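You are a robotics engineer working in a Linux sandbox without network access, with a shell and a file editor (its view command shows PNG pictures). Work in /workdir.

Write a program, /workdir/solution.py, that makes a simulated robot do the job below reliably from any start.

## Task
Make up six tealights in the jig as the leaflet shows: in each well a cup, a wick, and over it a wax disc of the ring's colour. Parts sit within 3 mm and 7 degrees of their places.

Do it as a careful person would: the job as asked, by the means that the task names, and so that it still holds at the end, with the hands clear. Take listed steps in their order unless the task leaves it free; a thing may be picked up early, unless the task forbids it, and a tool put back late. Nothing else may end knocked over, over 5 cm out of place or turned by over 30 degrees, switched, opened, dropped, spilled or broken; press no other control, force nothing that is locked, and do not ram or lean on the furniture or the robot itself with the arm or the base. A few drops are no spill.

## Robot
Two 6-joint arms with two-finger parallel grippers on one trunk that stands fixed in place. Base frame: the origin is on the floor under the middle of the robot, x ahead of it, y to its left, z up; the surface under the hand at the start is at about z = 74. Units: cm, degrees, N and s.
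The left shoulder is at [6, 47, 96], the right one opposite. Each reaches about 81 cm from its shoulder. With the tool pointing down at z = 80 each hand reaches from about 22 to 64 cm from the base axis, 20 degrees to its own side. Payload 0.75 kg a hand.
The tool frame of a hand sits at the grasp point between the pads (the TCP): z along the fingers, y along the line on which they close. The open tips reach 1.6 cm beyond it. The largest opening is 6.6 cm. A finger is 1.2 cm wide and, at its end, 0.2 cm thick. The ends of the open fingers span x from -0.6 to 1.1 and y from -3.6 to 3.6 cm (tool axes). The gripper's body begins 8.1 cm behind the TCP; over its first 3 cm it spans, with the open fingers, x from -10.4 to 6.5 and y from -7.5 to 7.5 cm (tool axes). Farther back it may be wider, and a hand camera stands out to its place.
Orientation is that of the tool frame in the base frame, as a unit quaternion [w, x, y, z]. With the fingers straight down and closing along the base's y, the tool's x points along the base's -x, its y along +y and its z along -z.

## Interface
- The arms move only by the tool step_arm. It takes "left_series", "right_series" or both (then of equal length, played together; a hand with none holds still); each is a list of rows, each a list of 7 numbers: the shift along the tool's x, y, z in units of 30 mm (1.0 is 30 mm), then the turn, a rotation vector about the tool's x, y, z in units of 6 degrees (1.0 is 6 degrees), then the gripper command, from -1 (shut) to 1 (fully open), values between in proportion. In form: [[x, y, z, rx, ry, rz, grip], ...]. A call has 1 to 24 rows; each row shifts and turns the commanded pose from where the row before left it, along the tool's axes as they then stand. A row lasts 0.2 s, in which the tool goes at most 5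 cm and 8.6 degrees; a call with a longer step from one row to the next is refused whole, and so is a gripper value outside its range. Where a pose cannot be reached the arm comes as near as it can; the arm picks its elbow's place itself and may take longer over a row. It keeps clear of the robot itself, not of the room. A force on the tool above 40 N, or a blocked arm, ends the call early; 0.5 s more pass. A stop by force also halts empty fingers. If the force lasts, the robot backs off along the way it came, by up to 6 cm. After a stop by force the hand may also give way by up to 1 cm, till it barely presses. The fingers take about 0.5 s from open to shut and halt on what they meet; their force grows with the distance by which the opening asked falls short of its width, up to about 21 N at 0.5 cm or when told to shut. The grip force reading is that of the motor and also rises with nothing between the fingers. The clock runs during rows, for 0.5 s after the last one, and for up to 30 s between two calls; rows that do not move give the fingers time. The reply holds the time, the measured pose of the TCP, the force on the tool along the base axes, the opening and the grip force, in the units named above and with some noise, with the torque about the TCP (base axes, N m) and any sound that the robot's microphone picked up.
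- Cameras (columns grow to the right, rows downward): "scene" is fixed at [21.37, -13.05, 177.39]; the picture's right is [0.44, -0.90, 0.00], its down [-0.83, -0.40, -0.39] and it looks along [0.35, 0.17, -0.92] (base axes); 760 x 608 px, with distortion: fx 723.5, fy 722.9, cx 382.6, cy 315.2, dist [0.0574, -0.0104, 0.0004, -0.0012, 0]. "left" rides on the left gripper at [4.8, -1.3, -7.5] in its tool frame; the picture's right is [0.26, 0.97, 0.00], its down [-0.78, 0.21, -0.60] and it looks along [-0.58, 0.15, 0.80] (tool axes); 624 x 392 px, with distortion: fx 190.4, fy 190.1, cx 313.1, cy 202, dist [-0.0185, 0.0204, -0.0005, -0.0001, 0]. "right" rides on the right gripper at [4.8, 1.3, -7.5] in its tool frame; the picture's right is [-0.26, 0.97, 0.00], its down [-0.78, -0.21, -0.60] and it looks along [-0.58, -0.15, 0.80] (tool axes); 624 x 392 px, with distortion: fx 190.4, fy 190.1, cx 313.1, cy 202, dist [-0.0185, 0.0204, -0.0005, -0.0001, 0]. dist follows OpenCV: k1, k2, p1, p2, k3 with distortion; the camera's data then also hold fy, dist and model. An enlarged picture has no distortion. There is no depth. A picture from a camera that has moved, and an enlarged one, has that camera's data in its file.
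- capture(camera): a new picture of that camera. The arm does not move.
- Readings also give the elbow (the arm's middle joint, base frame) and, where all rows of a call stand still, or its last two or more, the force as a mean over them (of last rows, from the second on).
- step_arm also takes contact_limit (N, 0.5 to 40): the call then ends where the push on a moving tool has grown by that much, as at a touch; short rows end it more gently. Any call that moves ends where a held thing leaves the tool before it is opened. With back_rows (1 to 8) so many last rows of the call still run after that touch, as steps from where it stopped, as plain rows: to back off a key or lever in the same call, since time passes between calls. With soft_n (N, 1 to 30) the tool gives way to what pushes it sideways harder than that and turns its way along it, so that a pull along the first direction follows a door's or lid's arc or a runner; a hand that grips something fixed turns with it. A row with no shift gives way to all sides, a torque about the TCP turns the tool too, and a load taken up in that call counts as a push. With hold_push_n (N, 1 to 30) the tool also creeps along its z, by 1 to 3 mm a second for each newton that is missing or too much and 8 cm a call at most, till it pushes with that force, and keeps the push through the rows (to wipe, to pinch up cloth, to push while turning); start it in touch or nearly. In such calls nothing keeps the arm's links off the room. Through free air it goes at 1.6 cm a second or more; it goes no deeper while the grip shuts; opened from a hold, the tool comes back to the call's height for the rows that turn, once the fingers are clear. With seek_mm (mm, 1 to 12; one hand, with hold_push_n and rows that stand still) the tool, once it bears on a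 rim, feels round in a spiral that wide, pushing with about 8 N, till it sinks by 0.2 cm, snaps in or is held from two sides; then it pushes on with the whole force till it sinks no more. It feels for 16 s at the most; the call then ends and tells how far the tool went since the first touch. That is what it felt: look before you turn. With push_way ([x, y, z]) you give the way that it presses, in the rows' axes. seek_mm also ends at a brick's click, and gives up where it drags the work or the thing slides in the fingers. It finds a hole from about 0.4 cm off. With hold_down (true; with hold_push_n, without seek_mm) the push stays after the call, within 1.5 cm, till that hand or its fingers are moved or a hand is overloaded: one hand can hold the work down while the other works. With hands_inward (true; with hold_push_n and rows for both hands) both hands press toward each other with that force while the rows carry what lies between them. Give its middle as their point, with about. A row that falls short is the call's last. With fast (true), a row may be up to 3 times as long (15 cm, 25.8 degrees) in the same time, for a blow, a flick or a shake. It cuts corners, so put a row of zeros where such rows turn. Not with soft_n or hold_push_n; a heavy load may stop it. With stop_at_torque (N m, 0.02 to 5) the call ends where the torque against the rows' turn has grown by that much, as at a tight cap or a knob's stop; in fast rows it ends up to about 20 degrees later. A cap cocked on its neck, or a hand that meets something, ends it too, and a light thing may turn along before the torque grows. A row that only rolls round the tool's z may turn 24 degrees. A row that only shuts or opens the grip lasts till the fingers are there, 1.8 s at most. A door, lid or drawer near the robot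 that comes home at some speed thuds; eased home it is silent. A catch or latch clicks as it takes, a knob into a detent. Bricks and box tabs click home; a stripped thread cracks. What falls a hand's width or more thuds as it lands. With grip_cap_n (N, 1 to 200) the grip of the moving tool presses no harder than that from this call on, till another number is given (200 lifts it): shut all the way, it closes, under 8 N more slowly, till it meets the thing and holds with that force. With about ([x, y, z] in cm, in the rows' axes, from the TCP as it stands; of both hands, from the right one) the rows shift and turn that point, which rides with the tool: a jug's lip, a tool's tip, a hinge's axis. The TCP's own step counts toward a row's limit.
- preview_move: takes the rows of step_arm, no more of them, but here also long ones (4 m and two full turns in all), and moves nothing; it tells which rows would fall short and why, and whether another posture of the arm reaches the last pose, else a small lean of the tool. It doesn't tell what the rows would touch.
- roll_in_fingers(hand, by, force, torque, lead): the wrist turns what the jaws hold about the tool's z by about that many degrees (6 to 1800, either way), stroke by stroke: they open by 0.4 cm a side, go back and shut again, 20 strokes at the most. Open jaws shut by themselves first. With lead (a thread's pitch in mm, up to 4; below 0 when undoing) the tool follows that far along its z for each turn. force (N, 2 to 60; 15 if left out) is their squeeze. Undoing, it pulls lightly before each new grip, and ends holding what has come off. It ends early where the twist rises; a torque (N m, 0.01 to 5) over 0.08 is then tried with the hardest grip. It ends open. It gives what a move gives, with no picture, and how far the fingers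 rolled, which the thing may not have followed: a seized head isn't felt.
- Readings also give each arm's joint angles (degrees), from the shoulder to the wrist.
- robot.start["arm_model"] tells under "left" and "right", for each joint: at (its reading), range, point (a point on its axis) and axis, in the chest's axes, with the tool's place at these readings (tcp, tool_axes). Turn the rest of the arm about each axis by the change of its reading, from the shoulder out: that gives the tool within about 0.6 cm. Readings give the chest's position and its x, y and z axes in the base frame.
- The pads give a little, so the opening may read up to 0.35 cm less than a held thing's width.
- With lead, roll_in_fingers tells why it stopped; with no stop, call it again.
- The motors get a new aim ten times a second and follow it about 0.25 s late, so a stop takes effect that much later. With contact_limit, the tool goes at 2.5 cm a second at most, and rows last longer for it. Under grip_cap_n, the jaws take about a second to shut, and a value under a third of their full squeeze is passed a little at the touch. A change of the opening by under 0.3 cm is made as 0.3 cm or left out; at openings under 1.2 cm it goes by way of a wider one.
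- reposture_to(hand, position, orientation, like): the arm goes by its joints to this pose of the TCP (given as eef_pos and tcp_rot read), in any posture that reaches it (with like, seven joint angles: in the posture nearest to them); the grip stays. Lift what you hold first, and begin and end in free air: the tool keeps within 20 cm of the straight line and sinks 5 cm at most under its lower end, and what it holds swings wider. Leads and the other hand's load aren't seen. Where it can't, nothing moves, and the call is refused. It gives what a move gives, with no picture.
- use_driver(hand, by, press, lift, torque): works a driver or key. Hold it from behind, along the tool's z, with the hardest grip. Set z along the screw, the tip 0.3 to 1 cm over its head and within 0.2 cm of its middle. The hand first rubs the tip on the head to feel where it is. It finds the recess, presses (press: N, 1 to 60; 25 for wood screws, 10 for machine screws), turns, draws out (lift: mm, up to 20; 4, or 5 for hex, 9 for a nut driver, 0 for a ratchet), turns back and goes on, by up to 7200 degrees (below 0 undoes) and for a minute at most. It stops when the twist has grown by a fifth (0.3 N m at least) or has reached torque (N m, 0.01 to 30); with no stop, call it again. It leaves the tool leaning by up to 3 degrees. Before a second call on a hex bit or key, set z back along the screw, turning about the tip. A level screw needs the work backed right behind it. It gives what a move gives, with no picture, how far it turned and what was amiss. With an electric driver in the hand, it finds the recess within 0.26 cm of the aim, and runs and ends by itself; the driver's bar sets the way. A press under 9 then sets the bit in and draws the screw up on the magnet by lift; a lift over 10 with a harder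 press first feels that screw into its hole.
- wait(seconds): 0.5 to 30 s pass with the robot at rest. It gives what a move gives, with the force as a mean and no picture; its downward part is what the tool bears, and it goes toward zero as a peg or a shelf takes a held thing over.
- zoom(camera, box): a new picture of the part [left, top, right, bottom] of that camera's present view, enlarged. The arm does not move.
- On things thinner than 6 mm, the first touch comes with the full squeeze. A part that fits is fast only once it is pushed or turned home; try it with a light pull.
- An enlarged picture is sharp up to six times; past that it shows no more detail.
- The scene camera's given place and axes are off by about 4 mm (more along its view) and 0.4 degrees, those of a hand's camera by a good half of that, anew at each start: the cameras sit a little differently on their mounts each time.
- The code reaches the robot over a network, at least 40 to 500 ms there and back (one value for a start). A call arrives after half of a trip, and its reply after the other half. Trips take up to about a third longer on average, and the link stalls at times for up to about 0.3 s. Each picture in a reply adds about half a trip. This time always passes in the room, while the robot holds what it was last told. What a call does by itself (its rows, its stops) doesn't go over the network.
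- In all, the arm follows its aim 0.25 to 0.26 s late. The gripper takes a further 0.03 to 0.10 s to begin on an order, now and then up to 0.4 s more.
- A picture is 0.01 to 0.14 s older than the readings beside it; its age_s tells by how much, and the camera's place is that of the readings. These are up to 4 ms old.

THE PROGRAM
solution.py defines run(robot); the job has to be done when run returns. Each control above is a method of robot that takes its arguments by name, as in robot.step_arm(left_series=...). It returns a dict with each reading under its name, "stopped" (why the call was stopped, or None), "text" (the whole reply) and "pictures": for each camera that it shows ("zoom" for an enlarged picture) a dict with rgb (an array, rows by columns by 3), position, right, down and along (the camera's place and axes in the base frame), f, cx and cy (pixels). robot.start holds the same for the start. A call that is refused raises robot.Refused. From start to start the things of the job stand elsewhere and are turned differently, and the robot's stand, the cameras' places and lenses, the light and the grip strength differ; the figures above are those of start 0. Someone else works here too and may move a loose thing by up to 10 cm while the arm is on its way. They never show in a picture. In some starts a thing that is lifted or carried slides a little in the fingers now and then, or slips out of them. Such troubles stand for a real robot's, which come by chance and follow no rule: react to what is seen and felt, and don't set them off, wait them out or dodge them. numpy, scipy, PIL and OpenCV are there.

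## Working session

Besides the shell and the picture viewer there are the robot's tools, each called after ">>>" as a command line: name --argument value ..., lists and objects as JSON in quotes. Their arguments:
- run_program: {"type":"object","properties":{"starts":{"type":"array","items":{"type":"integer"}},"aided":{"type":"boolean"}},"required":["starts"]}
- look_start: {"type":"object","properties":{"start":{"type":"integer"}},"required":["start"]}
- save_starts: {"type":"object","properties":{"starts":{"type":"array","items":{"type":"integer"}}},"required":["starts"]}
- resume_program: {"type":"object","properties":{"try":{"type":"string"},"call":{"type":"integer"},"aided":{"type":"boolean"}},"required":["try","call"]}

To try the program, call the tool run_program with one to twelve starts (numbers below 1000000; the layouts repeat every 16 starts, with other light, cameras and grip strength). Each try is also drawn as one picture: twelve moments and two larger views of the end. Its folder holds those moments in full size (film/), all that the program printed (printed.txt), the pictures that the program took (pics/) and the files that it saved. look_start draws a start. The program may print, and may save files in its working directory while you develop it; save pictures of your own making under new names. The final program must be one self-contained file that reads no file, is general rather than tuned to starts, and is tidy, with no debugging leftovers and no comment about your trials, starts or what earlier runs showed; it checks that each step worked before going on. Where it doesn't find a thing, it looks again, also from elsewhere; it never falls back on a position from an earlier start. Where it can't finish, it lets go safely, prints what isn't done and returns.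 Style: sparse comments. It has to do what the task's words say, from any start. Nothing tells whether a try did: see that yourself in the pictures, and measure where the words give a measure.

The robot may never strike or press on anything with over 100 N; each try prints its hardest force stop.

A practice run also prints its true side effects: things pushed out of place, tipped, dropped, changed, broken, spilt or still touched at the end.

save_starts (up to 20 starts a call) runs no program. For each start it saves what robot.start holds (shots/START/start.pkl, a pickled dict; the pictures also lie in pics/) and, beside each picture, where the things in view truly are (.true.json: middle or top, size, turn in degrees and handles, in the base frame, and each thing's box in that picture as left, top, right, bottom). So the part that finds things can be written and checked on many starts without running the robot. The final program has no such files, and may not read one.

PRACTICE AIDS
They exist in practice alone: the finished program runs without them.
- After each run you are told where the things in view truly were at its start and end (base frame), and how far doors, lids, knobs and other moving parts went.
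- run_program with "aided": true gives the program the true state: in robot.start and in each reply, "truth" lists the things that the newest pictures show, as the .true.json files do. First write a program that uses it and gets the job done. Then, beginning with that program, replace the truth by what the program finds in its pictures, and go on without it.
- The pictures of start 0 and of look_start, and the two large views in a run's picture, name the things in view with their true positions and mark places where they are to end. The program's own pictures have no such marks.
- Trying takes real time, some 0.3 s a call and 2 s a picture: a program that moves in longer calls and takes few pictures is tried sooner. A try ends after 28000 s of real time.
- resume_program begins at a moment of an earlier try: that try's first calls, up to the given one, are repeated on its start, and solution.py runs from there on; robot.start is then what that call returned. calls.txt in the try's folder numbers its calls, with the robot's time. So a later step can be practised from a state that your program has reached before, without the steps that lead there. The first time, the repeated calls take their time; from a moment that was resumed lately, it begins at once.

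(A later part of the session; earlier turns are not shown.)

```bash
cd /workdir; cat > dev/lg.sh <<'EOF'
#!/bin/sh
# lg.sh run from to
awk -v a=$2 -v b=$3 '{ if ($1 ~ /^[0-9]+$/) n=$1; if (n>=a && n<=b) print }' /workdir/runs/$1/printed.txt | grep -v "^  *$\|^t [0-9]" | sed 's/   */ /g' | cut -c1-150
EOF
chmod +x dev/lg.sh; dev/lg.sh 024_start4 64 112; dev/lg.sh 024_start4 170 224
```

```text
 64 280 SEATED 1 <cup [26.93 1.73 75.52] t1@87 s0.71> off [ 0. 0.02 -0.02]
 66 286 ident <cup [46.87 28.96 74.96] t1@-62 s0.71> hover 0.04
 67 286 grasp left tilt 1 beta 0 [-0. 0. 2.25] q [-23. 43. -84. -0. 50. 4.] room [0.53]
 68 288 ident <cup [46.86 28.93 74.87] t1@159 s0.69> hover -0.06
 69 288 grasp left tilt 1 beta 0 [0. 0. 2.25] q [-23. 44. -85. -1. 47. 10.] room [0.53]
 69 295 settle True [ 0.17 -0.03 -0.41] (0.1, 0.06, 5)
the cup is not in the fingers as it was
 70 309 settle True [-0.03 0.83 0.33] (0.3, 0.08, 4)
 72 317 ident <cup [32.8 15.3 73.81] t7@32 s0.54> hover -0.42
 73 317 set aside
 76 325 ident <cup [32.93 15.44 74. ] t5@-63 s0.58> hover -0.16
 77 325 grasp left tilt 5 beta 0 [-0. 0. 2.25] q [-49. 44. -88. 1. 50. 9.] room [0.64]
 78 328 ident <cup [33.04 15.1 74.44] t23@94 s0.58> hover -0.29
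 79 328 grasp left tilt 10 beta 15 [-0.43 0. 2.32] q [-43. 48. -97. -17. 39. 33.] room [0.75]
 80 330 ident <cup [32.91 15.39 73.8 ] t5@-36 s0.58> hover -0.37
 81 330 grasp left tilt 5 beta 0 [0. 0. 2.25] q [-48. 43. -88. -2. 50. 16.] room [0.46]
 82 332 ident <cup [33.01 15.12 74.53] t24@89 s0.59> hover -0.21
 83 332 grasp left tilt 11 beta 15 [-0.43 0. 2.32] q [-43. 48. -97. -18. 40. 38.] room [0.74]
 83 338 settle True [ 0.02 0.33 -0.33] (0.1, 0.06, 5)
the cup is not in the fingers as it was
 104 352 survey [33.97 -0.58 76.2 ] 8.00 [4, 6, 6] [5, 6, 6]
 106 384 ident <cup [ 44.35 -48.99 75.84] t82@-37 s0.45> hover 0.02
 107 384 grasp right tilt 40 beta 75 [0.72 0. 1.44] q [ -25. 45. -103. 60. 50. -41.] room [-0.32]
no cup there
 170 551 held [0.38 0.02 2.49] beta 8 d [0.07 0.02 0.08] 0.5 deg s0.53 w 3.55
 172 558 jig d [-0.03 0.02 -0.01] 0.02 deg q0.74
 173 558 held [0.38 0.05 2.53] beta 8 d [-0.01 0.03 0.04] 0.1 deg s0.48 w 3.55
 174 563 settle True [-0.38 0.31 0.34] (0.06, 0.15)
 174 568 settle True [-0.3 0.28 0.54] (0.12, 0.1)
 176 575 SEATED 2 <cup [34.46 -3.92 75.58] t1@100 s0.65> off [-0. 0.01 0.01]
 180 588 NOT SEATED 4 <cup [40.99 -2.92 75.57] t8@-140 s0.51> off [-0.05 -0.08 -0. ]
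 181 588 ident <cup [40.87 -3.2 76.16] t8@-109 s0.53> hover 0.35
 183 590 ident <cup [40.96 -3.13 76.3 ] t21@-90 s0.68> hover 0.10
 184 590 grasp right tilt 13 beta 8 [-0.21 -0. 2.31] q [ 46. 32. -60. 14. 53. -50.] room [0.27]
 185 593 ident <cup [40.92 -3.15 76.34] t26@-93 s0.57> hover -0.02
 186 593 grasp right tilt 19 beta 8 [-0.21 -0. 2.31] q [ 45. 35. -66. 20. 46. -53.] room [0.29]
 186 599 settle True [-0.51 -0.51 -0.18] (0.1, 0.06, 5)
the cup is not in the fingers as it was
 207 612 survey [33.97 -0.58 76.2 ] 8.00 [0, 6, 6] [1, 6, 6]
 211 645 NOT SEATED 4 <cup [41.01 -2.92 75.54] t10@-143 s0.54> off [-0.05 -0.07 -0.02]
 212 645 ident <cup [40.5 -3.26 77.56] t149@13 s0.57> hover -0.22
 214 647 ident <cup [40.94 -3.15 76.3 ] t20@-87 s0.68> hover 0.12
 215 647 grasp right tilt 13 beta 8 [-0.21 -0. 2.31] q [ 46. 31. -59. 14. 55. -53.] room [0.26]
 216 650 ident <cup [41.07 -3.23 76.38] t26@-126 s0.57> hover 0.03
 217 650 grasp right tilt 18 beta 8 [-0.21 -0. 2.31] q [ 49. 37. -71. 5. 38. -6.] room [0.29]
 218 653 ident <cup [41.15 -3.15 76.07] t22@-134 s0.54> hover -0.16
 219 653 grasp right tilt 22 beta 0 [-0. -0. 2.25] q [ 50. 38. -74. -1. 33. 8.] room [0.11]
 219 659 settle True [-0.22 0.17 -0.33] (0.1, 0.06, 5)
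the cup is not in the fingers as it was
```

```bash
cd /workdir && ls && cat build.sh && wc -l dev/p*.py
```

```text
__pycache__
build.sh
dev
pics
runs
shots
solution.py
start0
#!/bin/sh
cd /workdir; cat dev/p[0-9]_*.py > solution.py
if [ -n "$1" ]; then cat dev/dbg.py dev/$1.py >> solution.py; fi
python3 -m py_compile solution.py
  118 dev/p1_geom.py
  207 dev/p2_arm.py
  204 dev/p3_see.py
  208 dev/p4_parts.py
  251 dev/p5_plan.py
  219 dev/p6_job.py
  337 dev/p7_do.py
   25 dev/plot.py
 1569 total
```

```bash
cd /workdir && cat dev/p1*.py dev/p2*.py
```

```text
"""Make up six tealights in the jig: cups, then wicks, then wax discs. Lengths are in cm."""
from dataclasses import dataclass, replace
from itertools import product

import cv2
import numpy as np
from scipy.optimize import least_squares
from scipy.spatial.transform import Rotation

UP = np.array([0.0, 0.0, 1.0])
TABLE = 74.0
TOOL_DOWN = np.diag([-1.0, 1.0, -1.0])
rad, deg, norm = np.radians, np.degrees, np.linalg.norm


# ---------------------------------------------------------------- geometry

def unit(v):
    v = np.asarray(v, float)
    return v / np.maximum(norm(v, axis=-1, keepdims=True), 1e-9)


def dot(a, b):
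    return (a * b).sum(-1)


def turn(v):
    v = np.asarray(v, float)
    return Rotation.from_rotvec(v.reshape(-1, 3)).as_matrix().reshape(v.shape + (3,))


def about(axis, angle):
    return turn(np.asarray(angle, float)[..., None] * np.eye(3)[axis])


def rotvec(R):
    return Rotation.from_matrix(R).as_rotvec()


def angle_between(a, b):
    return deg(np.arccos(np.clip(dot(unit(a), unit(b)), -1, 1)))


def wrap(a):
    return (a + np.pi) % (2 * np.pi) - np.pi


def heading(a):
    a = np.asarray(a, float)
    return np.stack([np.cos(a), np.sin(a), 0 * a], -1)


def swing(a, b):
    """The shortest rotation that takes direction a to direction b."""
    return turn(unit(np.cross(a, b)) * rad(angle_between(a, b))[..., None])


def basis(n):
    u = unit(np.cross(n, [0.6, 0.48, 0.64]))
    return u, np.cross(n, u)


class Chain:
    """Waist, shoulder, elbow, forearm roll, wrist pitch and tool roll of one arm."""

    def __init__(self, model, chest):
        point = np.array(model['point']) + chest
        self.shoulder = point[1]
        self.upper = norm(point[3] - point[1])
        self.fore = norm(point[5] - point[3])
        self.hand = norm(np.array(model['tcp']) + chest - point[5])
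        rise = np.arcsin((point[3, 2] - point[1, 2]) / self.upper)
        self.lowest = rise + rad(model['at'][1] - model['range'][1][1])

    def links(self, q):
        waist = about(2, q[..., 0])
        elbow = self.shoulder + self.upper * (waist @ about(1, -q[..., 1]))[..., 0]
        fore = waist @ about(1, -q[..., 1] - q[..., 2])
        wrist = elbow + self.fore * fore[..., 0]
        rolled = fore @ about(0, q[..., 3])
        R = rolled @ about(1, q[..., 4] + np.pi / 2) @ about(2, q[..., 5])
        axes = [waist[..., 2], -waist[..., 1], -waist[..., 1], fore[..., 0], rolled[..., 1], R[..., 2]]
        return elbow, wrist, wrist + self.hand * R[..., 2], R, axes

    def pose(self, q):
        return self.links(q)[2:4]

    def levers(self, q, behind):
        """How a point so far behind the TCP moves with each joint."""
        elbow, wrist, tcp, R, axes = self.links(q)
        pivots = [self.shoulder, self.shoulder, elbow, wrist, wrist, wrist]
        return np.stack([np.cross(a, tcp - behind * R[..., 2] - o) for a, o in zip(axes, pivots)], -1)

    def joints(self, p, R):
        w = p - self.hand * R[..., 2] - self.shoulder
        a, b = self.upper, self.fore
        span = np.minimum(norm(w, axis=-1), a + b - 1e-6)
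        q0 = np.arctan2(w[..., 1], w[..., 0])
        q1 = np.arcsin(w[..., 2] / norm(w, axis=-1)) + np.arccos(
            np.clip((a * a + span ** 2 - b * b) / (2 * a * span), -1, 1))
        q2 = -np.arccos(np.clip((span ** 2 - a * a - b * b) / (2 * a * b), -1, 1))
        M = np.swapaxes(about(2, q0) @ about(1, -q1 - q2), -1, -2) @ R
        q3 = np.arctan2(M[..., 1, 2], -M[..., 2, 2])
        q4 = np.arccos(np.clip(M[..., 0, 2], -1, 1))
        q5 = np.arctan2(M[..., 0, 1], -M[..., 0, 0])
        return np.stack([q0, q1, q2, q3, q4, q5], -1)

    def margin(self, q):
        """Degrees left before a joint limit, full stretch or the wrist's singularity."""
        d = deg(q)
        return np.min([d[..., 1] - deg(self.lowest), (-d[..., 2] - 14) / 2, (d[..., 2] + 160) / 2,
                       (115 - abs(d[..., 3])) / 2, (d[..., 4] - 14) / 2, 124 - d[..., 4],
                       165 - abs(d[..., 5])], axis=0)

    def station(self, bearing, radius, height, roll=0):
        """The joint angles with the tool pointing down at this place about the shoulder."""
        p = self.shoulder * [1, 1, 0] + radius * heading(rad(bearing)) + height * UP
        return self.joints(p, about(2, rad(bearing)) @ TOOL_DOWN @ about(2, rad(roll)))


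# ---------------------------------------------------------------- arms

# Cross-sections of a finger in the tool frame, from its tip back.
FINGER = np.array([[[x, y, z] for x in xs for y in ys] for z, xs, ys in (
    (1.6, (-0.6, 0.6), (0, 0.2)), (-4, (-1.7, 2.2), (0.2, 1.7)),
    (-4.1, (0, 2.4), (0.2, 2.9)), (-7, (-2.3, 3), (0.3, 3)))])


class Stopped(Exception):
    """A move ended early."""


class Arm:
    """One arm, with a fitted model of where its hand truly is and of the friction in its joints."""

    PRIOR = np.r_[rad([2.5] * 6), rad([0.1, 2, 2, 2, 2, 0.1]), [0.5] * 3, rad([0.3] * 3), [0.2] * 3, rad([0.3] * 3)]
    LAG = rad([[-0.17, -0.74, -0.1, -0.13, -0.3, -0.15], [0.17, 0.16, 0.56, 0.13, 0.15, 0.15]])
    LAG_PER_CM = rad([[0, 0.021, 0, 0.08, 0.04, 0], [0, 0.051, 0, 0.08, 0.04, 0]])

    def __init__(self, robot, side):
        self.robot, self.side, self.outward = robot, side, 1 if side == 'left' else -1
        self.chain = Chain(robot.start['arm_model'][side], np.round(robot.start['chest position'], 1))
        self.fault, self.sightings = np.zeros(24), []
        self.extra_lag, self.way = np.zeros((2, 6)), np.zeros(6, int)
        self.read(robot.start)
        self.opening, self.aim, self.command, self.sent = 6.6, self.q, self.q, self.chain.pose(self.q)
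        self.lens = robot.start['pictures'][side]
        p, R = self.chain.pose(self.q)
        self.mount = R.T @ (self.lens['position'] - p), R.T @ camera_axes(self.lens)

    def read(self, reply):
        R = Rotation.from_quat(np.roll(reply[self.side + '_tcp_rot'], -1)).as_matrix()
        self.q = self.chain.joints(np.array(reply[self.side + '_eef_pos']), R)
        self.width, self.posture = reply[self.side + '_width'], list(reply[self.side + '_joint angles'])
        return reply

    def pose(self, q=None, fault=None):
        """The true pose of the tool: joint offsets, sag under the hand's weight and a shift of the base."""
        q, x = self.q if q is None else q, self.fault if fault is None else fault
        p, R = self.chain.pose(q + x[:6] - x[6:12] * self.chain.levers(q, 13)[..., 2, :] / 30)
        base = turn(x[15:18])
        return (p - self.chain.shoulder) @ base.T + self.chain.shoulder + x[12:15], base @ R

    def camera(self, q=None, fault=None):
        x = self.fault if fault is None else fault
        p, R = self.pose(q, x)
        return p + R @ (self.mount[0] + x[18:21]), R @ turn(x[21:24]) @ self.mount[1]

    def solve(self, p, R):
        """The readings at which the tool truly has this pose."""
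        q = goal = self.chain.joints(p, R)
        for _ in range(4):
            q = q + wrap(goal - self.chain.joints(*self.pose(q)))
        return q

    def within_reach(self, p, R):
        """The point, drawn toward the shoulder as far as it takes to reach it."""
        points = p + np.arange(20)[:, None] * unit((self.chain.shoulder - p) * [1, 1, 0])
        return points[np.argmax(self.chain.margin(self.solve(points, np.tile(R, (20, 1, 1)))) > -2)]

    def calibrate(self):
        q, position, axes = (np.array(column) for column in zip(*self.sightings))

        def misfit(x):
            p, R = self.camera(q, x)
            spin = rotvec(R @ np.swapaxes(axes, 1, 2))
            shift = p - position + np.cross(spin, 12 * axes[..., 2])
            return np.r_[shift.ravel() / 0.03, spin.ravel() / rad(0.08), x / self.PRIOR]

        self.fault = least_squares(misfit, self.fault, x_scale=self.PRIOR, loss='soft_l1', f_scale=2).x

    def look(self, points=None):
        """A hand-camera picture, enlarged on the given points."""
        box = frame(self.lens, *self.camera(), points)
        picture = self.robot.zoom(camera=self.side, box=box)['pictures']['zoom']
        R = camera_axes(picture) @ self.mount[1].T
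        self.q = self.chain.joints(picture['position'] - R @ self.mount[0], R)
        view, (p, R) = View.of(picture, *self.camera()), self.pose()
        view.tool = p, R
        for side in (-1, 1):
            for piece in (FINGER[:2], FINGER[1:]):
                view = view.without(p + (piece.reshape(-1, 3) + [0, self.width / 2, 0]) * [1, side, 1] @ R.T, 0.06)
        return view

    def lag(self, q):
        """How far each joint trails its command, going down and going up."""
        return self.LAG + self.LAG_PER_CM * self.chain.levers(q, 13)[2] + self.extra_lag

    def sync(self):
        """Make the robot's commanded pose equal to the one kept here. Only for free air."""
        command = self.q + self.lag(self.q).mean(0)
        p, R = self.chain.pose(command)
        orientation = np.roll(Rotation.from_matrix(R).as_quat(), 1)
        try:
            self.read(self.robot.reposture_to(hand=self.side, position=p.tolist(), orientation=orientation.tolist(),
                                              like=self.posture))
        except self.robot.Refused:
            return
        self.aim, self.command, self.sent = self.q, command, (p, R)

    def send(self, commands, **options):
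        rows, (p, R) = [], self.sent
        for command in commands:
            there, turned = self.chain.pose(command)
            angle = max(norm(rotvec(R.T @ turned)), *abs(command - self.command))
            count = int(max(norm(there - p) / 4.6, deg(angle) / 8)) + 1
            for there, turned in zip(*self.chain.pose(np.linspace(self.command, command, count + 1)[1:])):
                shift, spin = np.round(R.T @ (there - p), 2), np.round(deg(rotvec(R.T @ turned)), 2)
                rows.append([*shift / 3, *spin / 6, self.opening / 3.3 - 1])
                p, R = p + R @ shift, R @ turn(rad(spin))
            self.command, self.sent = command, (p, R)
        for batch in np.array_split(np.array(rows), (len(rows) + 23) // 24):
            reply = self.read(self.robot.step_arm(**{self.side + '_series': batch.tolist()}, **options))
            if reply['stopped']:
                self.aim, self.command, self.sent = self.q, self.q, self.chain.pose(self.q)
                raise Stopped(reply['stopped'])

    def follow(self, path, learn=True, **options):
        """Run through joint readings, leading each moving joint by its friction."""
        commands, start = [], self.q
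        for q in path:
            moving, lag = abs(q - self.aim) > 1e-5, self.lag(q)
            self.way = np.where(moving, q > self.aim, self.way)
            lead = np.where(moving, lag[self.way, range(6)], lag.mean(0))
            if not commands:
                commands.append(self.aim + 0.7 * lead + 0.3 * lag.mean(0))
            commands.append(q + lead)
            self.aim = q
        self.send(commands + commands[-1:], **options)
        if learn:
            moved = moving & ((self.q - start) * (2 * self.way - 1) > rad(0.5))
            self.extra_lag[self.way, range(6)] += 0.25 * moved * np.clip(self.aim - self.q, -0.008, 0.008)

    def move(self, points, R, step=2.0, **options):
        """Go straight to each point in turn."""
        path, (p0, R0) = [], self.pose(self.aim)
        for p in np.reshape(points, (-1, 3)):
            spin = rotvec(R @ R0.T)
            share = eased(max(norm(p - p0) / step, deg(norm(spin)) / (2.5 * step)))
            path.extend(self.solve(p0 + share * (p - p0), turn(share * spin) @ R0))
            p0, R0 = p, R
        self.follow(path, **options)

    def raised(self, q, height):
        """The joint angles with the shoulder lifted till the TCP is at least that high."""
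        for _ in range(2):
            lift = np.maximum(height - self.pose(q)[0][..., 2], 0) / self.chain.levers(q, 0)[..., 2, 1]
            q = q + lift[..., None] * np.eye(6)[1]
        return q

    def sweep(self, stops, step=3.5):
        """Turn the joints evenly from stop to stop, without letting the tool dip."""
        path, start = [], self.aim
        for stop in stops:
            p, R = self.pose(np.linspace(start, stop, 20))
            length = norm(np.diff(p, axis=0), axis=1).sum()
            spin = deg(norm(rotvec(R[1:] @ np.swapaxes(R[:-1], 1, 2)), axis=1)).sum()
            share = eased(max(length / step, spin / (2 * step)))
            path.extend(self.raised(start + share * (stop - start), p[0, 2] + share[:, 0] * (p[-1, 2] - p[0, 2])))
            start = stop
        self.follow(path)

    def travel(self, p, R, height=84.0):
        """Rise to the height, swing round and come down on the pose."""
        ends = self.aim, self.solve(p, R)
        self.sweep([self.raised(q, height) for q in ends if self.pose(q)[0][2] < height - 0.3] + [ends[1]])

    def settle(self, p, sideways=0.08, upward=0.12, tries=8, point=np.zeros(3)):
        """Nudge the joints till a point of the tool is at p. The shoulder sticks badly on its way up."""
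        weight, push = 1 / np.array([sideways, sideways, upward]), np.zeros((2, 6))
        for attempt in range(tries + 1):
            tcp, R = self.pose()
            miss = (p - tcp - R @ point) * weight
            there = max(norm(miss[:2]), abs(miss[2])) < 1
            if there or attempt == tries:
                self.aim = self.q
                return there
            J = self.chain.levers(self.q, -point[2]) * weight[:, None]
            masks = [np.r_[mask, 0] for mask in np.ndindex(2, 2, 2, 2, 2) if 0 < sum(mask) < 4]
            steps = [mask * np.linalg.lstsq(J * mask, miss, rcond=None)[0] for mask in masks]
            step = min(steps, key=lambda s: norm(J @ s - miss) + 0.25 * np.count_nonzero(s) + 1.5 * (s[1] > 0)
                       + 0.5 * deg(norm(s)))
            way, lag, self.aim = (step > 0).astype(int), self.lag(self.q), self.q + step
            self.send([self.aim + np.where(step, (lag + push)[way, range(6)], lag.mean(0))] * 2)
            short = (step != 0) * (self.aim - self.q)
            push[way, range(6)] += 0.6 * short + rad(0.04) * np.sign(step) * (short * step > 0.7 * step ** 2)

    def fingers(self, opening, force=200):
        self.opening = opening
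        self.send([self.command] * 2, grip_cap_n=force)

    def park(self):
        self.travel(*self.pose(self.chain.station(-self.outward * 66, 22, 98)), 88)

    def come_round(self):
        """From far out to the side, fold in close to the base before swinging past the furniture there."""
        if self.outward * self.q[0] > rad(45):
            for bearing, radius, roll in ((90, 35, -90), (90, 11, -90), (0, 11, -90), (-20, 27, 0)):
                self.sweep([self.chain.station(self.outward * bearing, radius, 107, self.outward * roll)], 2.5)


def eased(count):
    """Shares of a way for about so many rows, slower at both ends."""
    t = np.linspace(0, 1, int(count * 1.25) + 3)[1:, None]
    return t - 0.6 * np.sin(2 * np.pi * t) / (2 * np.pi)
```

```bash
cd /workdir && cat dev/p3*.py dev/p4*.py
```

```text
# ---------------------------------------------------------------- pictures

def camera_axes(picture):
    return Rotation.from_matrix(np.array([picture['right'], picture['down'], picture['along']]).T).as_matrix()


def frame(lens, position, axes, points):
    """The box in a camera's plain picture that holds the points."""
    size = np.array(lens['rgb'].shape[1::-1], float)
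    if points is None:
        return [0.0, 0.0, *size.tolist()]
    X = (np.reshape(points, (-1, 3)) - position) @ axes
    uv = X[:, :2] / np.maximum(X[:, 2:], 1) * lens['f'] + [lens['cx'], lens['cy']]
    low, high = np.clip(uv.min(0), 0, size), np.clip(uv.max(0), 0, size)
    half = size / 2 * np.clip(((high - low) / size).max(), 1 / 6, 1)
    middle = np.clip((low + high) / 2, half, size - half)
    return np.r_[middle - half, middle + half].tolist()


def cube(centre, half):
    return centre + half * (np.indices((2, 2, 2)).reshape(3, -1).T * 2 - 1)


@dataclass
class View:
    """An undistorted picture and the camera's place in the base frame."""
    image: np.ndarray
    position: np.ndarray
    axes: np.ndarray
    f: float
    centre: np.ndarray
    free: np.ndarray
    tool: tuple = None

    @classmethod
    def of(cls, picture, position, axes):
        image = cv2.GaussianBlur(picture['rgb'].astype(np.float32), (0, 0), 0.8)
        free = np.pad(np.ones(np.subtract(image.shape[:2], 6), np.uint8), 3)
        return cls(image, position, axes, picture['f'], np.array([picture['cx'], picture['cy']]), free)

    def without(self, corners, margin):
        """The view but for what lies behind a convex body."""
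        hull = cv2.convexHull(np.clip(self.project(corners), -2e4, 2e4).round().astype(np.int32))
        border = int(2 * margin * self.f / norm(corners.mean(0) - self.position)) + 3
        free = cv2.fillConvexPoly(self.free.copy(), hull, 0)
        return replace(self, free=cv2.polylines(free, [hull], True, 0, border))

    def project(self, points):
        X = (points - self.position) @ self.axes
        return X[..., :2] / np.maximum(X[..., 2:], 0.1) * self.f + self.centre

    def shows(self, points):
        uv = np.clip(self.project(points), 0, np.subtract(self.free.shape[::-1], 1)).astype(int)
        return self.free[uv[..., 1], uv[..., 0]] > 0

    def colour(self, points):
        """Colours at a two-dimensional array of points."""
        uv = self.project(points).astype(np.float32)
        return cv2.remap(self.image, uv[..., 0], uv[..., 1], cv2.INTER_LINEAR, borderMode=cv2.BORDER_REPLICATE)

    def patch(self, centre, half, scale):
        """The view as a camera in the same place would see it, looking at the centre with so many pixels a cm."""
        ray, size = centre - self.position, int(half * scale)
        axes, f = swing(self.axes[:, 2], ray) @ self.axes, scale * norm(ray)
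        pixels = np.indices((2 * size + 1,) * 2)[::-1].transpose(1, 2, 0) - size
        points = centre + pixels @ axes.T[:2] / scale
        sharp = self.image
        if self.f > 1.5 * f:
            sharp = cv2.GaussianBlur(sharp, (0, 0), 0.4 * self.f / f)
        uv = self.project(points).astype(np.float32)
        image = cv2.remap(sharp, uv[..., 0], uv[..., 1], cv2.INTER_LINEAR, borderMode=cv2.BORDER_REPLICATE)
        return View(image, self.position, axes, f, np.array([size, size]), self.shows(points).astype(np.uint8))

    def grain(self):
        """The direction of the edges as a field of doubled angles, nearly regardless of their contrast."""
        root = np.sqrt(self.image + 10)
        gx, gy = (cv2.Sobel(root, cv2.CV_32F, *order, scale=1 / 8) for order in ((1, 0), (0, 1)))
        field = np.dstack([dot(gx, gx) - dot(gy, gy), 2 * dot(gx, gy)])
        return field / (norm(field, axis=-1, keepdims=True) + 0.02) * self.free[..., None]

    def edges(self, points, normals, span, polarity=None):
        """Offset along each normal to the best edge within the span, and that edge's contrast."""
        step = max(np.median(norm(points - self.position, axis=-1)) / self.f / 2, span / 16)
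        count = int(span / step) + 1
        t = np.arange(-count - 2, count + 3) * step
        profile = self.colour(points[:, None] + t[:, None] * normals[:, None])
        if polarity is None:
            contrast = norm(profile[:, 4:] - profile[:, :-4], axis=-1)
        else:
            value = profile[..., :2].max(-1)
            contrast = np.maximum((value[:, 4:] - value[:, :-4]) * polarity[:, None], 0)
        t = t[2:-2]
        peak = np.zeros_like(contrast)
        peak[:, 1:-1] = (contrast[:, 1:-1] >= contrast[:, 2:]) & (contrast[:, 1:-1] > contrast[:, :-2])
        merit = peak * contrast / (contrast + 25) * (1 - 0.4 * (t / t[-1]) ** 2)
        best, rows = np.clip(merit.argmax(1), 1, len(t) - 2), np.arange(len(points))
        a, b, c = contrast[rows, best - 1], contrast[rows, best], contrast[rows, best + 1]
        offset = t[best] + step * np.clip(0.5 * (a - c) / np.minimum(a - 2 * b + c, -1e-6), -0.5, 0.5)
        return offset, b * peak[rows, best] * self.shows(points)


def align(outline, p, R, views, spans, stiffness):
    """Move a thing's pose till its outline lies on the edges in the views. Also gives the share that matched."""
    p0, R0, stiffness = p, R, np.diag(stiffness)
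    for span in spans:
        slopes, offsets, weights = [], [], []
        for view in views:
            points, tangents, polarity = outline(p, R, view)
            if len(points):
                normals = unit(np.cross(points - view.position, tangents))
                offset, contrast = view.edges(points, normals, span, polarity)
                slopes.append(np.hstack([normals, np.cross(points - p, normals)]))
                offsets.append(offset)
                weights.append(np.clip((contrast - 5) / 15, 0, 1))
        if not slopes:
            return p, R, 0.0
        J, offset, weight = np.vstack(slopes), np.concatenate(offsets), np.concatenate(weights)
        drift, x = np.r_[p - p0, rotvec(R @ R0.T)], np.zeros(6)
        for scale in span * np.array([0.6, 0.3, 0.2, 0.15]):
            w = weight / (1 + ((offset - J @ x) / scale) ** 2) / span ** 2
            x = np.linalg.solve((J.T * w) @ J + stiffness, (J.T * w) @ offset - stiffness @ drift)
        p, R = p + x[:3], turn(x[3:]) @ R
    return p, R, float(np.mean(weight * np.exp(-((offset - J @ x) / (0.4 * span)) ** 2)))


class Scene:
    """The fixed camera."""

    def __init__(self, robot):
        self.robot, self.lens = robot, robot.start['pictures']['scene']
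        self.position, self.axes = np.array(self.lens['position'], float), camera_axes(self.lens)

    def look(self, points):
        reply = self.robot.zoom(camera='scene', box=frame(self.lens, self.position, self.axes, points))
        return View.of(reply['pictures']['zoom'], self.position, self.axes)

    def level(self, p, R, height):
        """Correct the camera's place so that a flat thing seen at this pose lies level at that height."""
        spin = swing(R[:, 2], UP)
        ray = spin @ (p - self.position)
        self.position, self.axes = self.position + ray * ((height - self.position[2]) / ray[2] - 1), spin @ self.axes
        return self.position + ray, spin @ R


# ---------------------------------------------------------------- the jig

class Jig:
    HALF = np.array([10.2, 6.9])
    TOP = TABLE + 2.2
    WELLS = np.array([[x, y, 0] for x in (-6.6, 0, 6.6) for y in (-3.3, 3.3)])
    RING, DEPTH = (2.2, 2.7), 0.65
    GYRATION, STEP = 6.5, 0.75

    def __init__(self):
        self.p, self.R = None, None

    @property
    def yaw(self):
        return np.arctan2(self.R[1, 0], self.R[0, 0])

    @property
    def wells(self):
        return self.p + self.WELLS @ self.R.T

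    def bounds(self, margin=0.0):
        return self.p + cube(0, np.r_[self.HALF - 0.8 + margin, 0]) @ self.R.T

    def outline(self, p, R, view):
        angle = np.linspace(0, 2 * np.pi, 48, endpoint=False)
        out, along = heading(angle) @ R.T, heading(angle + np.pi / 2) @ R.T
        points = (p + self.WELLS @ R.T)[:, None, None] + np.reshape(self.RING, (2, 1, 1)) * out
        tangents = np.broadcast_to(along, points.shape).reshape(-1, 3)
        polarity = np.broadcast_to([[1], [-1]], points.shape[:-1]).ravel()
        seen = view.shows(points).ravel()
        return points.reshape(-1, 3)[seen], tangents[seen], polarity[seen]

    def search(self, view, centre, reach, yaws):
        """The level pose near the centre at which six bright rings show best."""
        pitch, count = 0.15, int((reach + 11) / 0.15)
        grid = np.indices((2 * count + 1,) * 2).transpose(1, 2, 0) - count
        points = np.dstack([centre[:2] + grid * pitch, np.full(grid.shape[:2], self.TOP)])
        value = np.log(view.colour(points)[..., :2].max(-1) + 20)
        offsets = np.indices((47, 47)).transpose(1, 2, 0) - 23
        radius, sector = norm(offsets, axis=-1) * pitch, np.arctan2(offsets[..., 1], offsets[..., 0]) // (np.pi / 4) % 8
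        rings = 0
        for k in range(8):
            band, outside = (abs(radius - 2.45) < 0.17) & (sector == k), (abs(radius - 3.05) < 0.17) & (sector == k)
            rings += np.clip(cv2.filter2D(value, -1, band / band.sum() - outside / outside.sum()), -0.2, 0.4) / 3.2
        rings *= view.shows(points)
        inner = int(reach / pitch)
        scores = []
        for yaw in yaws:
            corners = np.round((self.WELLS @ about(2, yaw).T)[:, :2] / pitch).astype(int) + count - inner
            scores.append(np.mean([rings[i:i + 2 * inner + 1, j:j + 2 * inner + 1] for i, j in corners], 0))
        k, i, j = np.unravel_index(np.argmax(scores), np.shape(scores))
        return points[i + count - inner, j + count - inner], about(2, yaws[k]), scores[k][i, j]

    def fit(self, views, p, R, spans=(0.4, 0.25, 0.12, 0.06, 0.04), stiffness=(1, 1, 1, 400, 400, 100)):
        return align(self.outline, p, R, views, spans, stiffness)

    def place(self, p, R):
        self.p, self.R = p, about(2, np.arctan2(R[1, 0], R[0, 0]))


# ---------------------------------------------------------------- parts

@dataclass(eq=False)
class Shape:
    """A turned part. Its pose is the middle of its underside and the direction of its axis."""
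    name: str
    radius: float
    height: float
    circles: tuple
    openings: tuple  # of the fingers: ready and holding
    squeeze: float
    uncovered: float  # how much of it the fingertips should leave free
    seat: float  # its height over the floor of a well
    drop: float  # the most that it may fall into its seat

    def outline(self, p, R, view, in_cup=False):
        """Points and tangents of the edges that the view can show; a shiny cup swallows all but stem and hole."""
        axis, eye = R[:, 2], view.position - p
        sunk = in_cup and axis[2] > 0.96
        front = unit(eye - (eye @ axis) * axis)
        side, above, away = np.cross(axis, front), eye @ axis, eye @ front
        points, tangents = [], []
        for radius, height, kind in self.circles:
            angle = np.linspace(0, 2 * np.pi, int(16 + 22 * radius), endpoint=False)[:, None]
            out = np.cos(angle) * front + np.sin(angle) * side
            point, facing = radius * out + height * axis, np.cos(angle[:, 0]) * away > radius
            mouth = point + (eye - point) * (self.height - height) / max(above - height, 1e-3)
            seen = {'top': facing | (above > height), 'bottom': facing | (above < height),
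                    'on top': above > height + 0.2 * away, 'beneath': above < height - 0.2 * away,
                    'inside': norm(mouth - self.height * axis, axis=1) < self.radius - 0.1,
                    'plate': True}[kind] & np.full(len(point), kind == 'on top' or not sunk)
            points.append(point[seen])
            tangents.append(np.cross(axis, out)[seen])
        radius, low = (STEM, 0.45) if self is WICK else (self.radius, 0.1)
        if away > 1.5 * radius and not (sunk and self is DISC):
            count = int(8 * (self.height - low) * away / norm(eye)) + 1
            heights = np.linspace(low, self.height - 0.1, count + 2)[1:-1, None]
            for sign in (-1, 1):
                out = radius / away * front + sign * np.sqrt(1 - (radius / away) ** 2) * side
                points.append(radius * out + heights * axis)
                tangents.append(np.tile(axis, (count, 1)))
        if self is WICK:
            onward = unit(np.cross(side, eye - self.height * axis))
            onward, angle = onward * np.sign(onward @ axis + 1e-9), rad([[-45], [-15], [15], [45]])
            points.append((self.height - STEM) * axis + STEM * (np.cos(angle) * onward + np.sin(angle) * side))
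            tangents.append(np.cos(angle) * side - np.sin(angle) * onward)
        points, tangents = p + np.vstack(points), np.vstack(tangents)
        seen = view.shows(points)
        return points[seen], tangents[seen], None


STEM = 0.115
CUP = Shape('cup', 1.84, 1.5, ((1.84, 1.5, 'top'), (1.81, 0.03, 'bottom'), (1.77, 0.1, 'inside'), (0.88, 0.15, 'inside')),
            openings=(5.0, 3.7), squeeze=4, uncovered=0.6, seat=0, drop=0.35)
WICK = Shape('wick', 0.735, 3.4, ((0.735, 0.05, 'plate'),),
             openings=(1.4, 0.2), squeeze=8, uncovered=0, seat=0.1, drop=0.25)
DISC = Shape('disc', 1.66, 1.2, ((1.66, 1.14, 'top'), (1.66, 0.08, 'bottom'), (0.22, 1.2, 'on top')),
             openings=(4.6, 3.3), squeeze=8, uncovered=0.5, seat=0.2, drop=1.1)
SHAPES = CUP, WICK, DISC


@dataclass(eq=False)
class Part:
    shape: Shape
    p: np.ndarray
    R: np.ndarray
    score: float = 0.0
    colour: str = ''
    in_cup: bool = False

    @property
    def axis(self):
        return self.R[:, 2]

    @property
    def middle(self):
        return self.p + self.axis * self.shape.height / 2

    @property
    def tilt(self):
        return angle_between(self.axis, UP)

    def outline(self, p, R, view):
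        return self.shape.outline(p, R, view, self.in_cup)

    def surface(self):
        """Points on the part's outside."""
        shape, out = self.shape, heading(np.arange(48) * np.pi / 24) @ self.R.T
        rings = {WICK: [(0, h) for h in np.linspace(0, WICK.height, 18)], CUP: [(CUP.radius, CUP.height)],
                 DISC: [(r, DISC.height) for r in np.linspace(DISC.radius, 0.3, 4)]}[shape]
        return self.p + np.vstack([r * out + h * self.axis for r, h in [(shape.radius, 0)] + rings])

    def carried(self, p, R):
        """The part moved from a thing's own frame into the base frame."""
        return replace(self, p=p + R @ self.p, R=R @ self.R)

    def relative(self, p, R):
        return self.carried(-R.T @ p, R.T)


def cone(*rings):
    """Directions given as rings of (tilt, count)."""
    return np.vstack([np.sin(rad(tilt)) * heading(np.arange(count) * 2 * np.pi / count) + np.cos(rad(tilt)) * UP
                      for tilt, count in rings])


USUAL_AXES = {CUP: cone((0, 1), (24, 8)), DISC: cone((0, 1), (26, 8)), WICK: cone((0, 1), (42, 16), (101, 36))}
ANY_AXES = {CUP: cone((0, 1), (24, 8), (55, 12), (90, 24), (125, 12), (156, 8), (180, 1)),
            DISC: cone((0, 1), (26, 8), (55, 12), (90, 24)),
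            WICK: cone((0, 1), (14, 6), (28, 12), (42, 16), (60, 24), (80, 30), (101, 36), (125, 24))}


def upright(axis):
    """A frame with this z axis and a level y axis."""
    side = unit(np.cross(UP, axis + [1e-4, 0, 0]))
    return np.stack([np.cross(side, axis), side, axis], -1)


def match(shape, axes, view, centre, reach, count, in_cup=False):
    """The poses within reach of the centre whose outlines best follow the view's edges."""
    scale = 11
    patch = view.patch(centre, reach + 2.8, scale)
    field, size = cv2.GaussianBlur(patch.grain(), (0, 0), 0.8), 29
    whole = View(None, patch.position, patch.axes, patch.f, patch.centre, np.ones_like(patch.free))
    scores = []
    for axis in axes:
        points, tangents, _ = shape.outline(centre - axis * shape.height / 2, upright(axis), whole, in_cup)
        uv = patch.project(points)
        along = patch.project(points + 0.01 * tangents) - uv
        angle = 2 * np.arctan2(along[:, 1], along[:, 0])
        u, v = np.clip(np.round(uv - patch.centre).astype(int) + size, 0, 2 * size).T
        template = np.zeros((2 * size + 1, 2 * size + 1, 2), np.float32)
        np.add.at(template, (v, u), -np.c_[np.cos(angle), np.sin(angle)] / (len(points) + 10))
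        scores.append(cv2.matchTemplate(field, template, cv2.TM_CCORR))
    scores, found = np.array(scores), []
    for _ in range(count):
        k, v, u = np.unravel_index(scores.argmax(), scores.shape)
        middle = centre + patch.axes[:, :2] @ (np.array([u, v]) + size - patch.centre) / scale
        found.append(Part(shape, middle - axes[k] * shape.height / 2, upright(axes[k]), scores[k, v, u], '', in_cup))
        near = 5 if reach < 3 else 12
        scores[angle_between(axes, axes[k]) < (12 if reach < 3 else 181), max(v - near, 0):v + near + 1,
               max(u - near, 0):u + near + 1] = -1
    return found


def agreement(part, views):
    """How well the edges in the views run along the part's outline, from 0 to 1."""
    values = []
    for view in views:
        scale = min(20, view.f / norm(part.middle - view.position))
        patch = view.patch(part.middle, 2.6, scale)
        points, tangents, _ = part.outline(part.p, part.R, patch)
        uv = patch.project(points)
        along = patch.project(points + 0.01 * tangents) - uv
        angle = 2 * np.arctan2(along[:, 1], along[:, 0])
        field = cv2.GaussianBlur(patch.grain(), (0, 0), 0.7)[tuple(np.round(uv[:, ::-1]).astype(int).T)]
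        values.append(-dot(field, np.c_[np.cos(angle), np.sin(angle)]))
    values = np.concatenate(values)
    return float(values.sum() / (len(values) + 4 * len(views)))


def refine(part, views, spans=(0.3, 0.18, 0.1, 0.06), stiffness=(4, 4, 4, 10, 10, 10)):
    p, R, _ = align(part.outline, part.p, part.R, views, spans, stiffness)
    part = replace(part, p=p, R=R)
    return replace(part, score=agreement(part, views))


def face(part, view):
    """Log colours over the end of a cup or disc that is turned to the camera."""
    end = part.middle + np.sign(part.axis @ (view.position - part.middle)) * part.axis * part.shape.height / 2
    points = end + np.linspace(0.55, 1.35, 4)[:, None, None] * (heading(np.arange(16) * np.pi / 8) @ part.R.T)
    return np.log(view.colour(points) + 5)[view.shows(points)]


def colour_name(redness):
    return 'red' if redness > 0.22 else 'green' if redness < -0.14 else 'cream'


def plausible(part, view, on_mat):
    """Whether the colours fit: a stem is pale yellow, wax is even, a cup is uneven and grey."""
    if part.shape is WICK:
        side = unit(np.cross(part.axis, view.position - part.p))
        points = part.p + np.linspace(1, 3.2, 12)[:, None, None] * part.axis
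        points = points + np.array([[-1], [1], [-0.28], [0.28], [-0.06], [0], [0.06]]) * side
        colours = np.log(view.colour(points) + 5)[view.shows(points[:, 5])]
        red, yellow = colours[..., 0], colours[..., :2].mean(-1) - colours[..., 2]
        brighter = red[:, 4:].max(1) - np.minimum(red[:, :2].max(1), red[:, 2:4].max(1))
        yellower = yellow[:, 4:].max(1) - yellow[:, 2:4].max(1)
        return len(colours) > 3 and np.mean(((brighter > 0) | (not on_mat)) & (yellower > 0.035)) > 0.4
    colours = face(part, view)
    if len(colours) < 16:
        return False
    spread = np.subtract(*np.percentile(colours[:, 1], (88, 12)))
    if part.shape is DISC:
        return spread < (0.08 if view.tool is None else 0.25)
    bright = np.exp(np.percentile(colours[:, 1], 70)) > 0.45 * np.percentile(view.image[::8, ::8, 1], 90)
    return bright and spread > 0.08 and np.ptp(np.median(colours, 0)) < 0.3


def distinct(parts):
    """The best of each cluster of sightings."""
    kept = []
    for part in sorted(parts, key=lambda part: 0.08 * (part.tilt > 10) - part.score):
        if all(norm((part.middle - other.middle)[:2]) > 1.9 for other in kept):
            kept.append(part)
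    return kept
```

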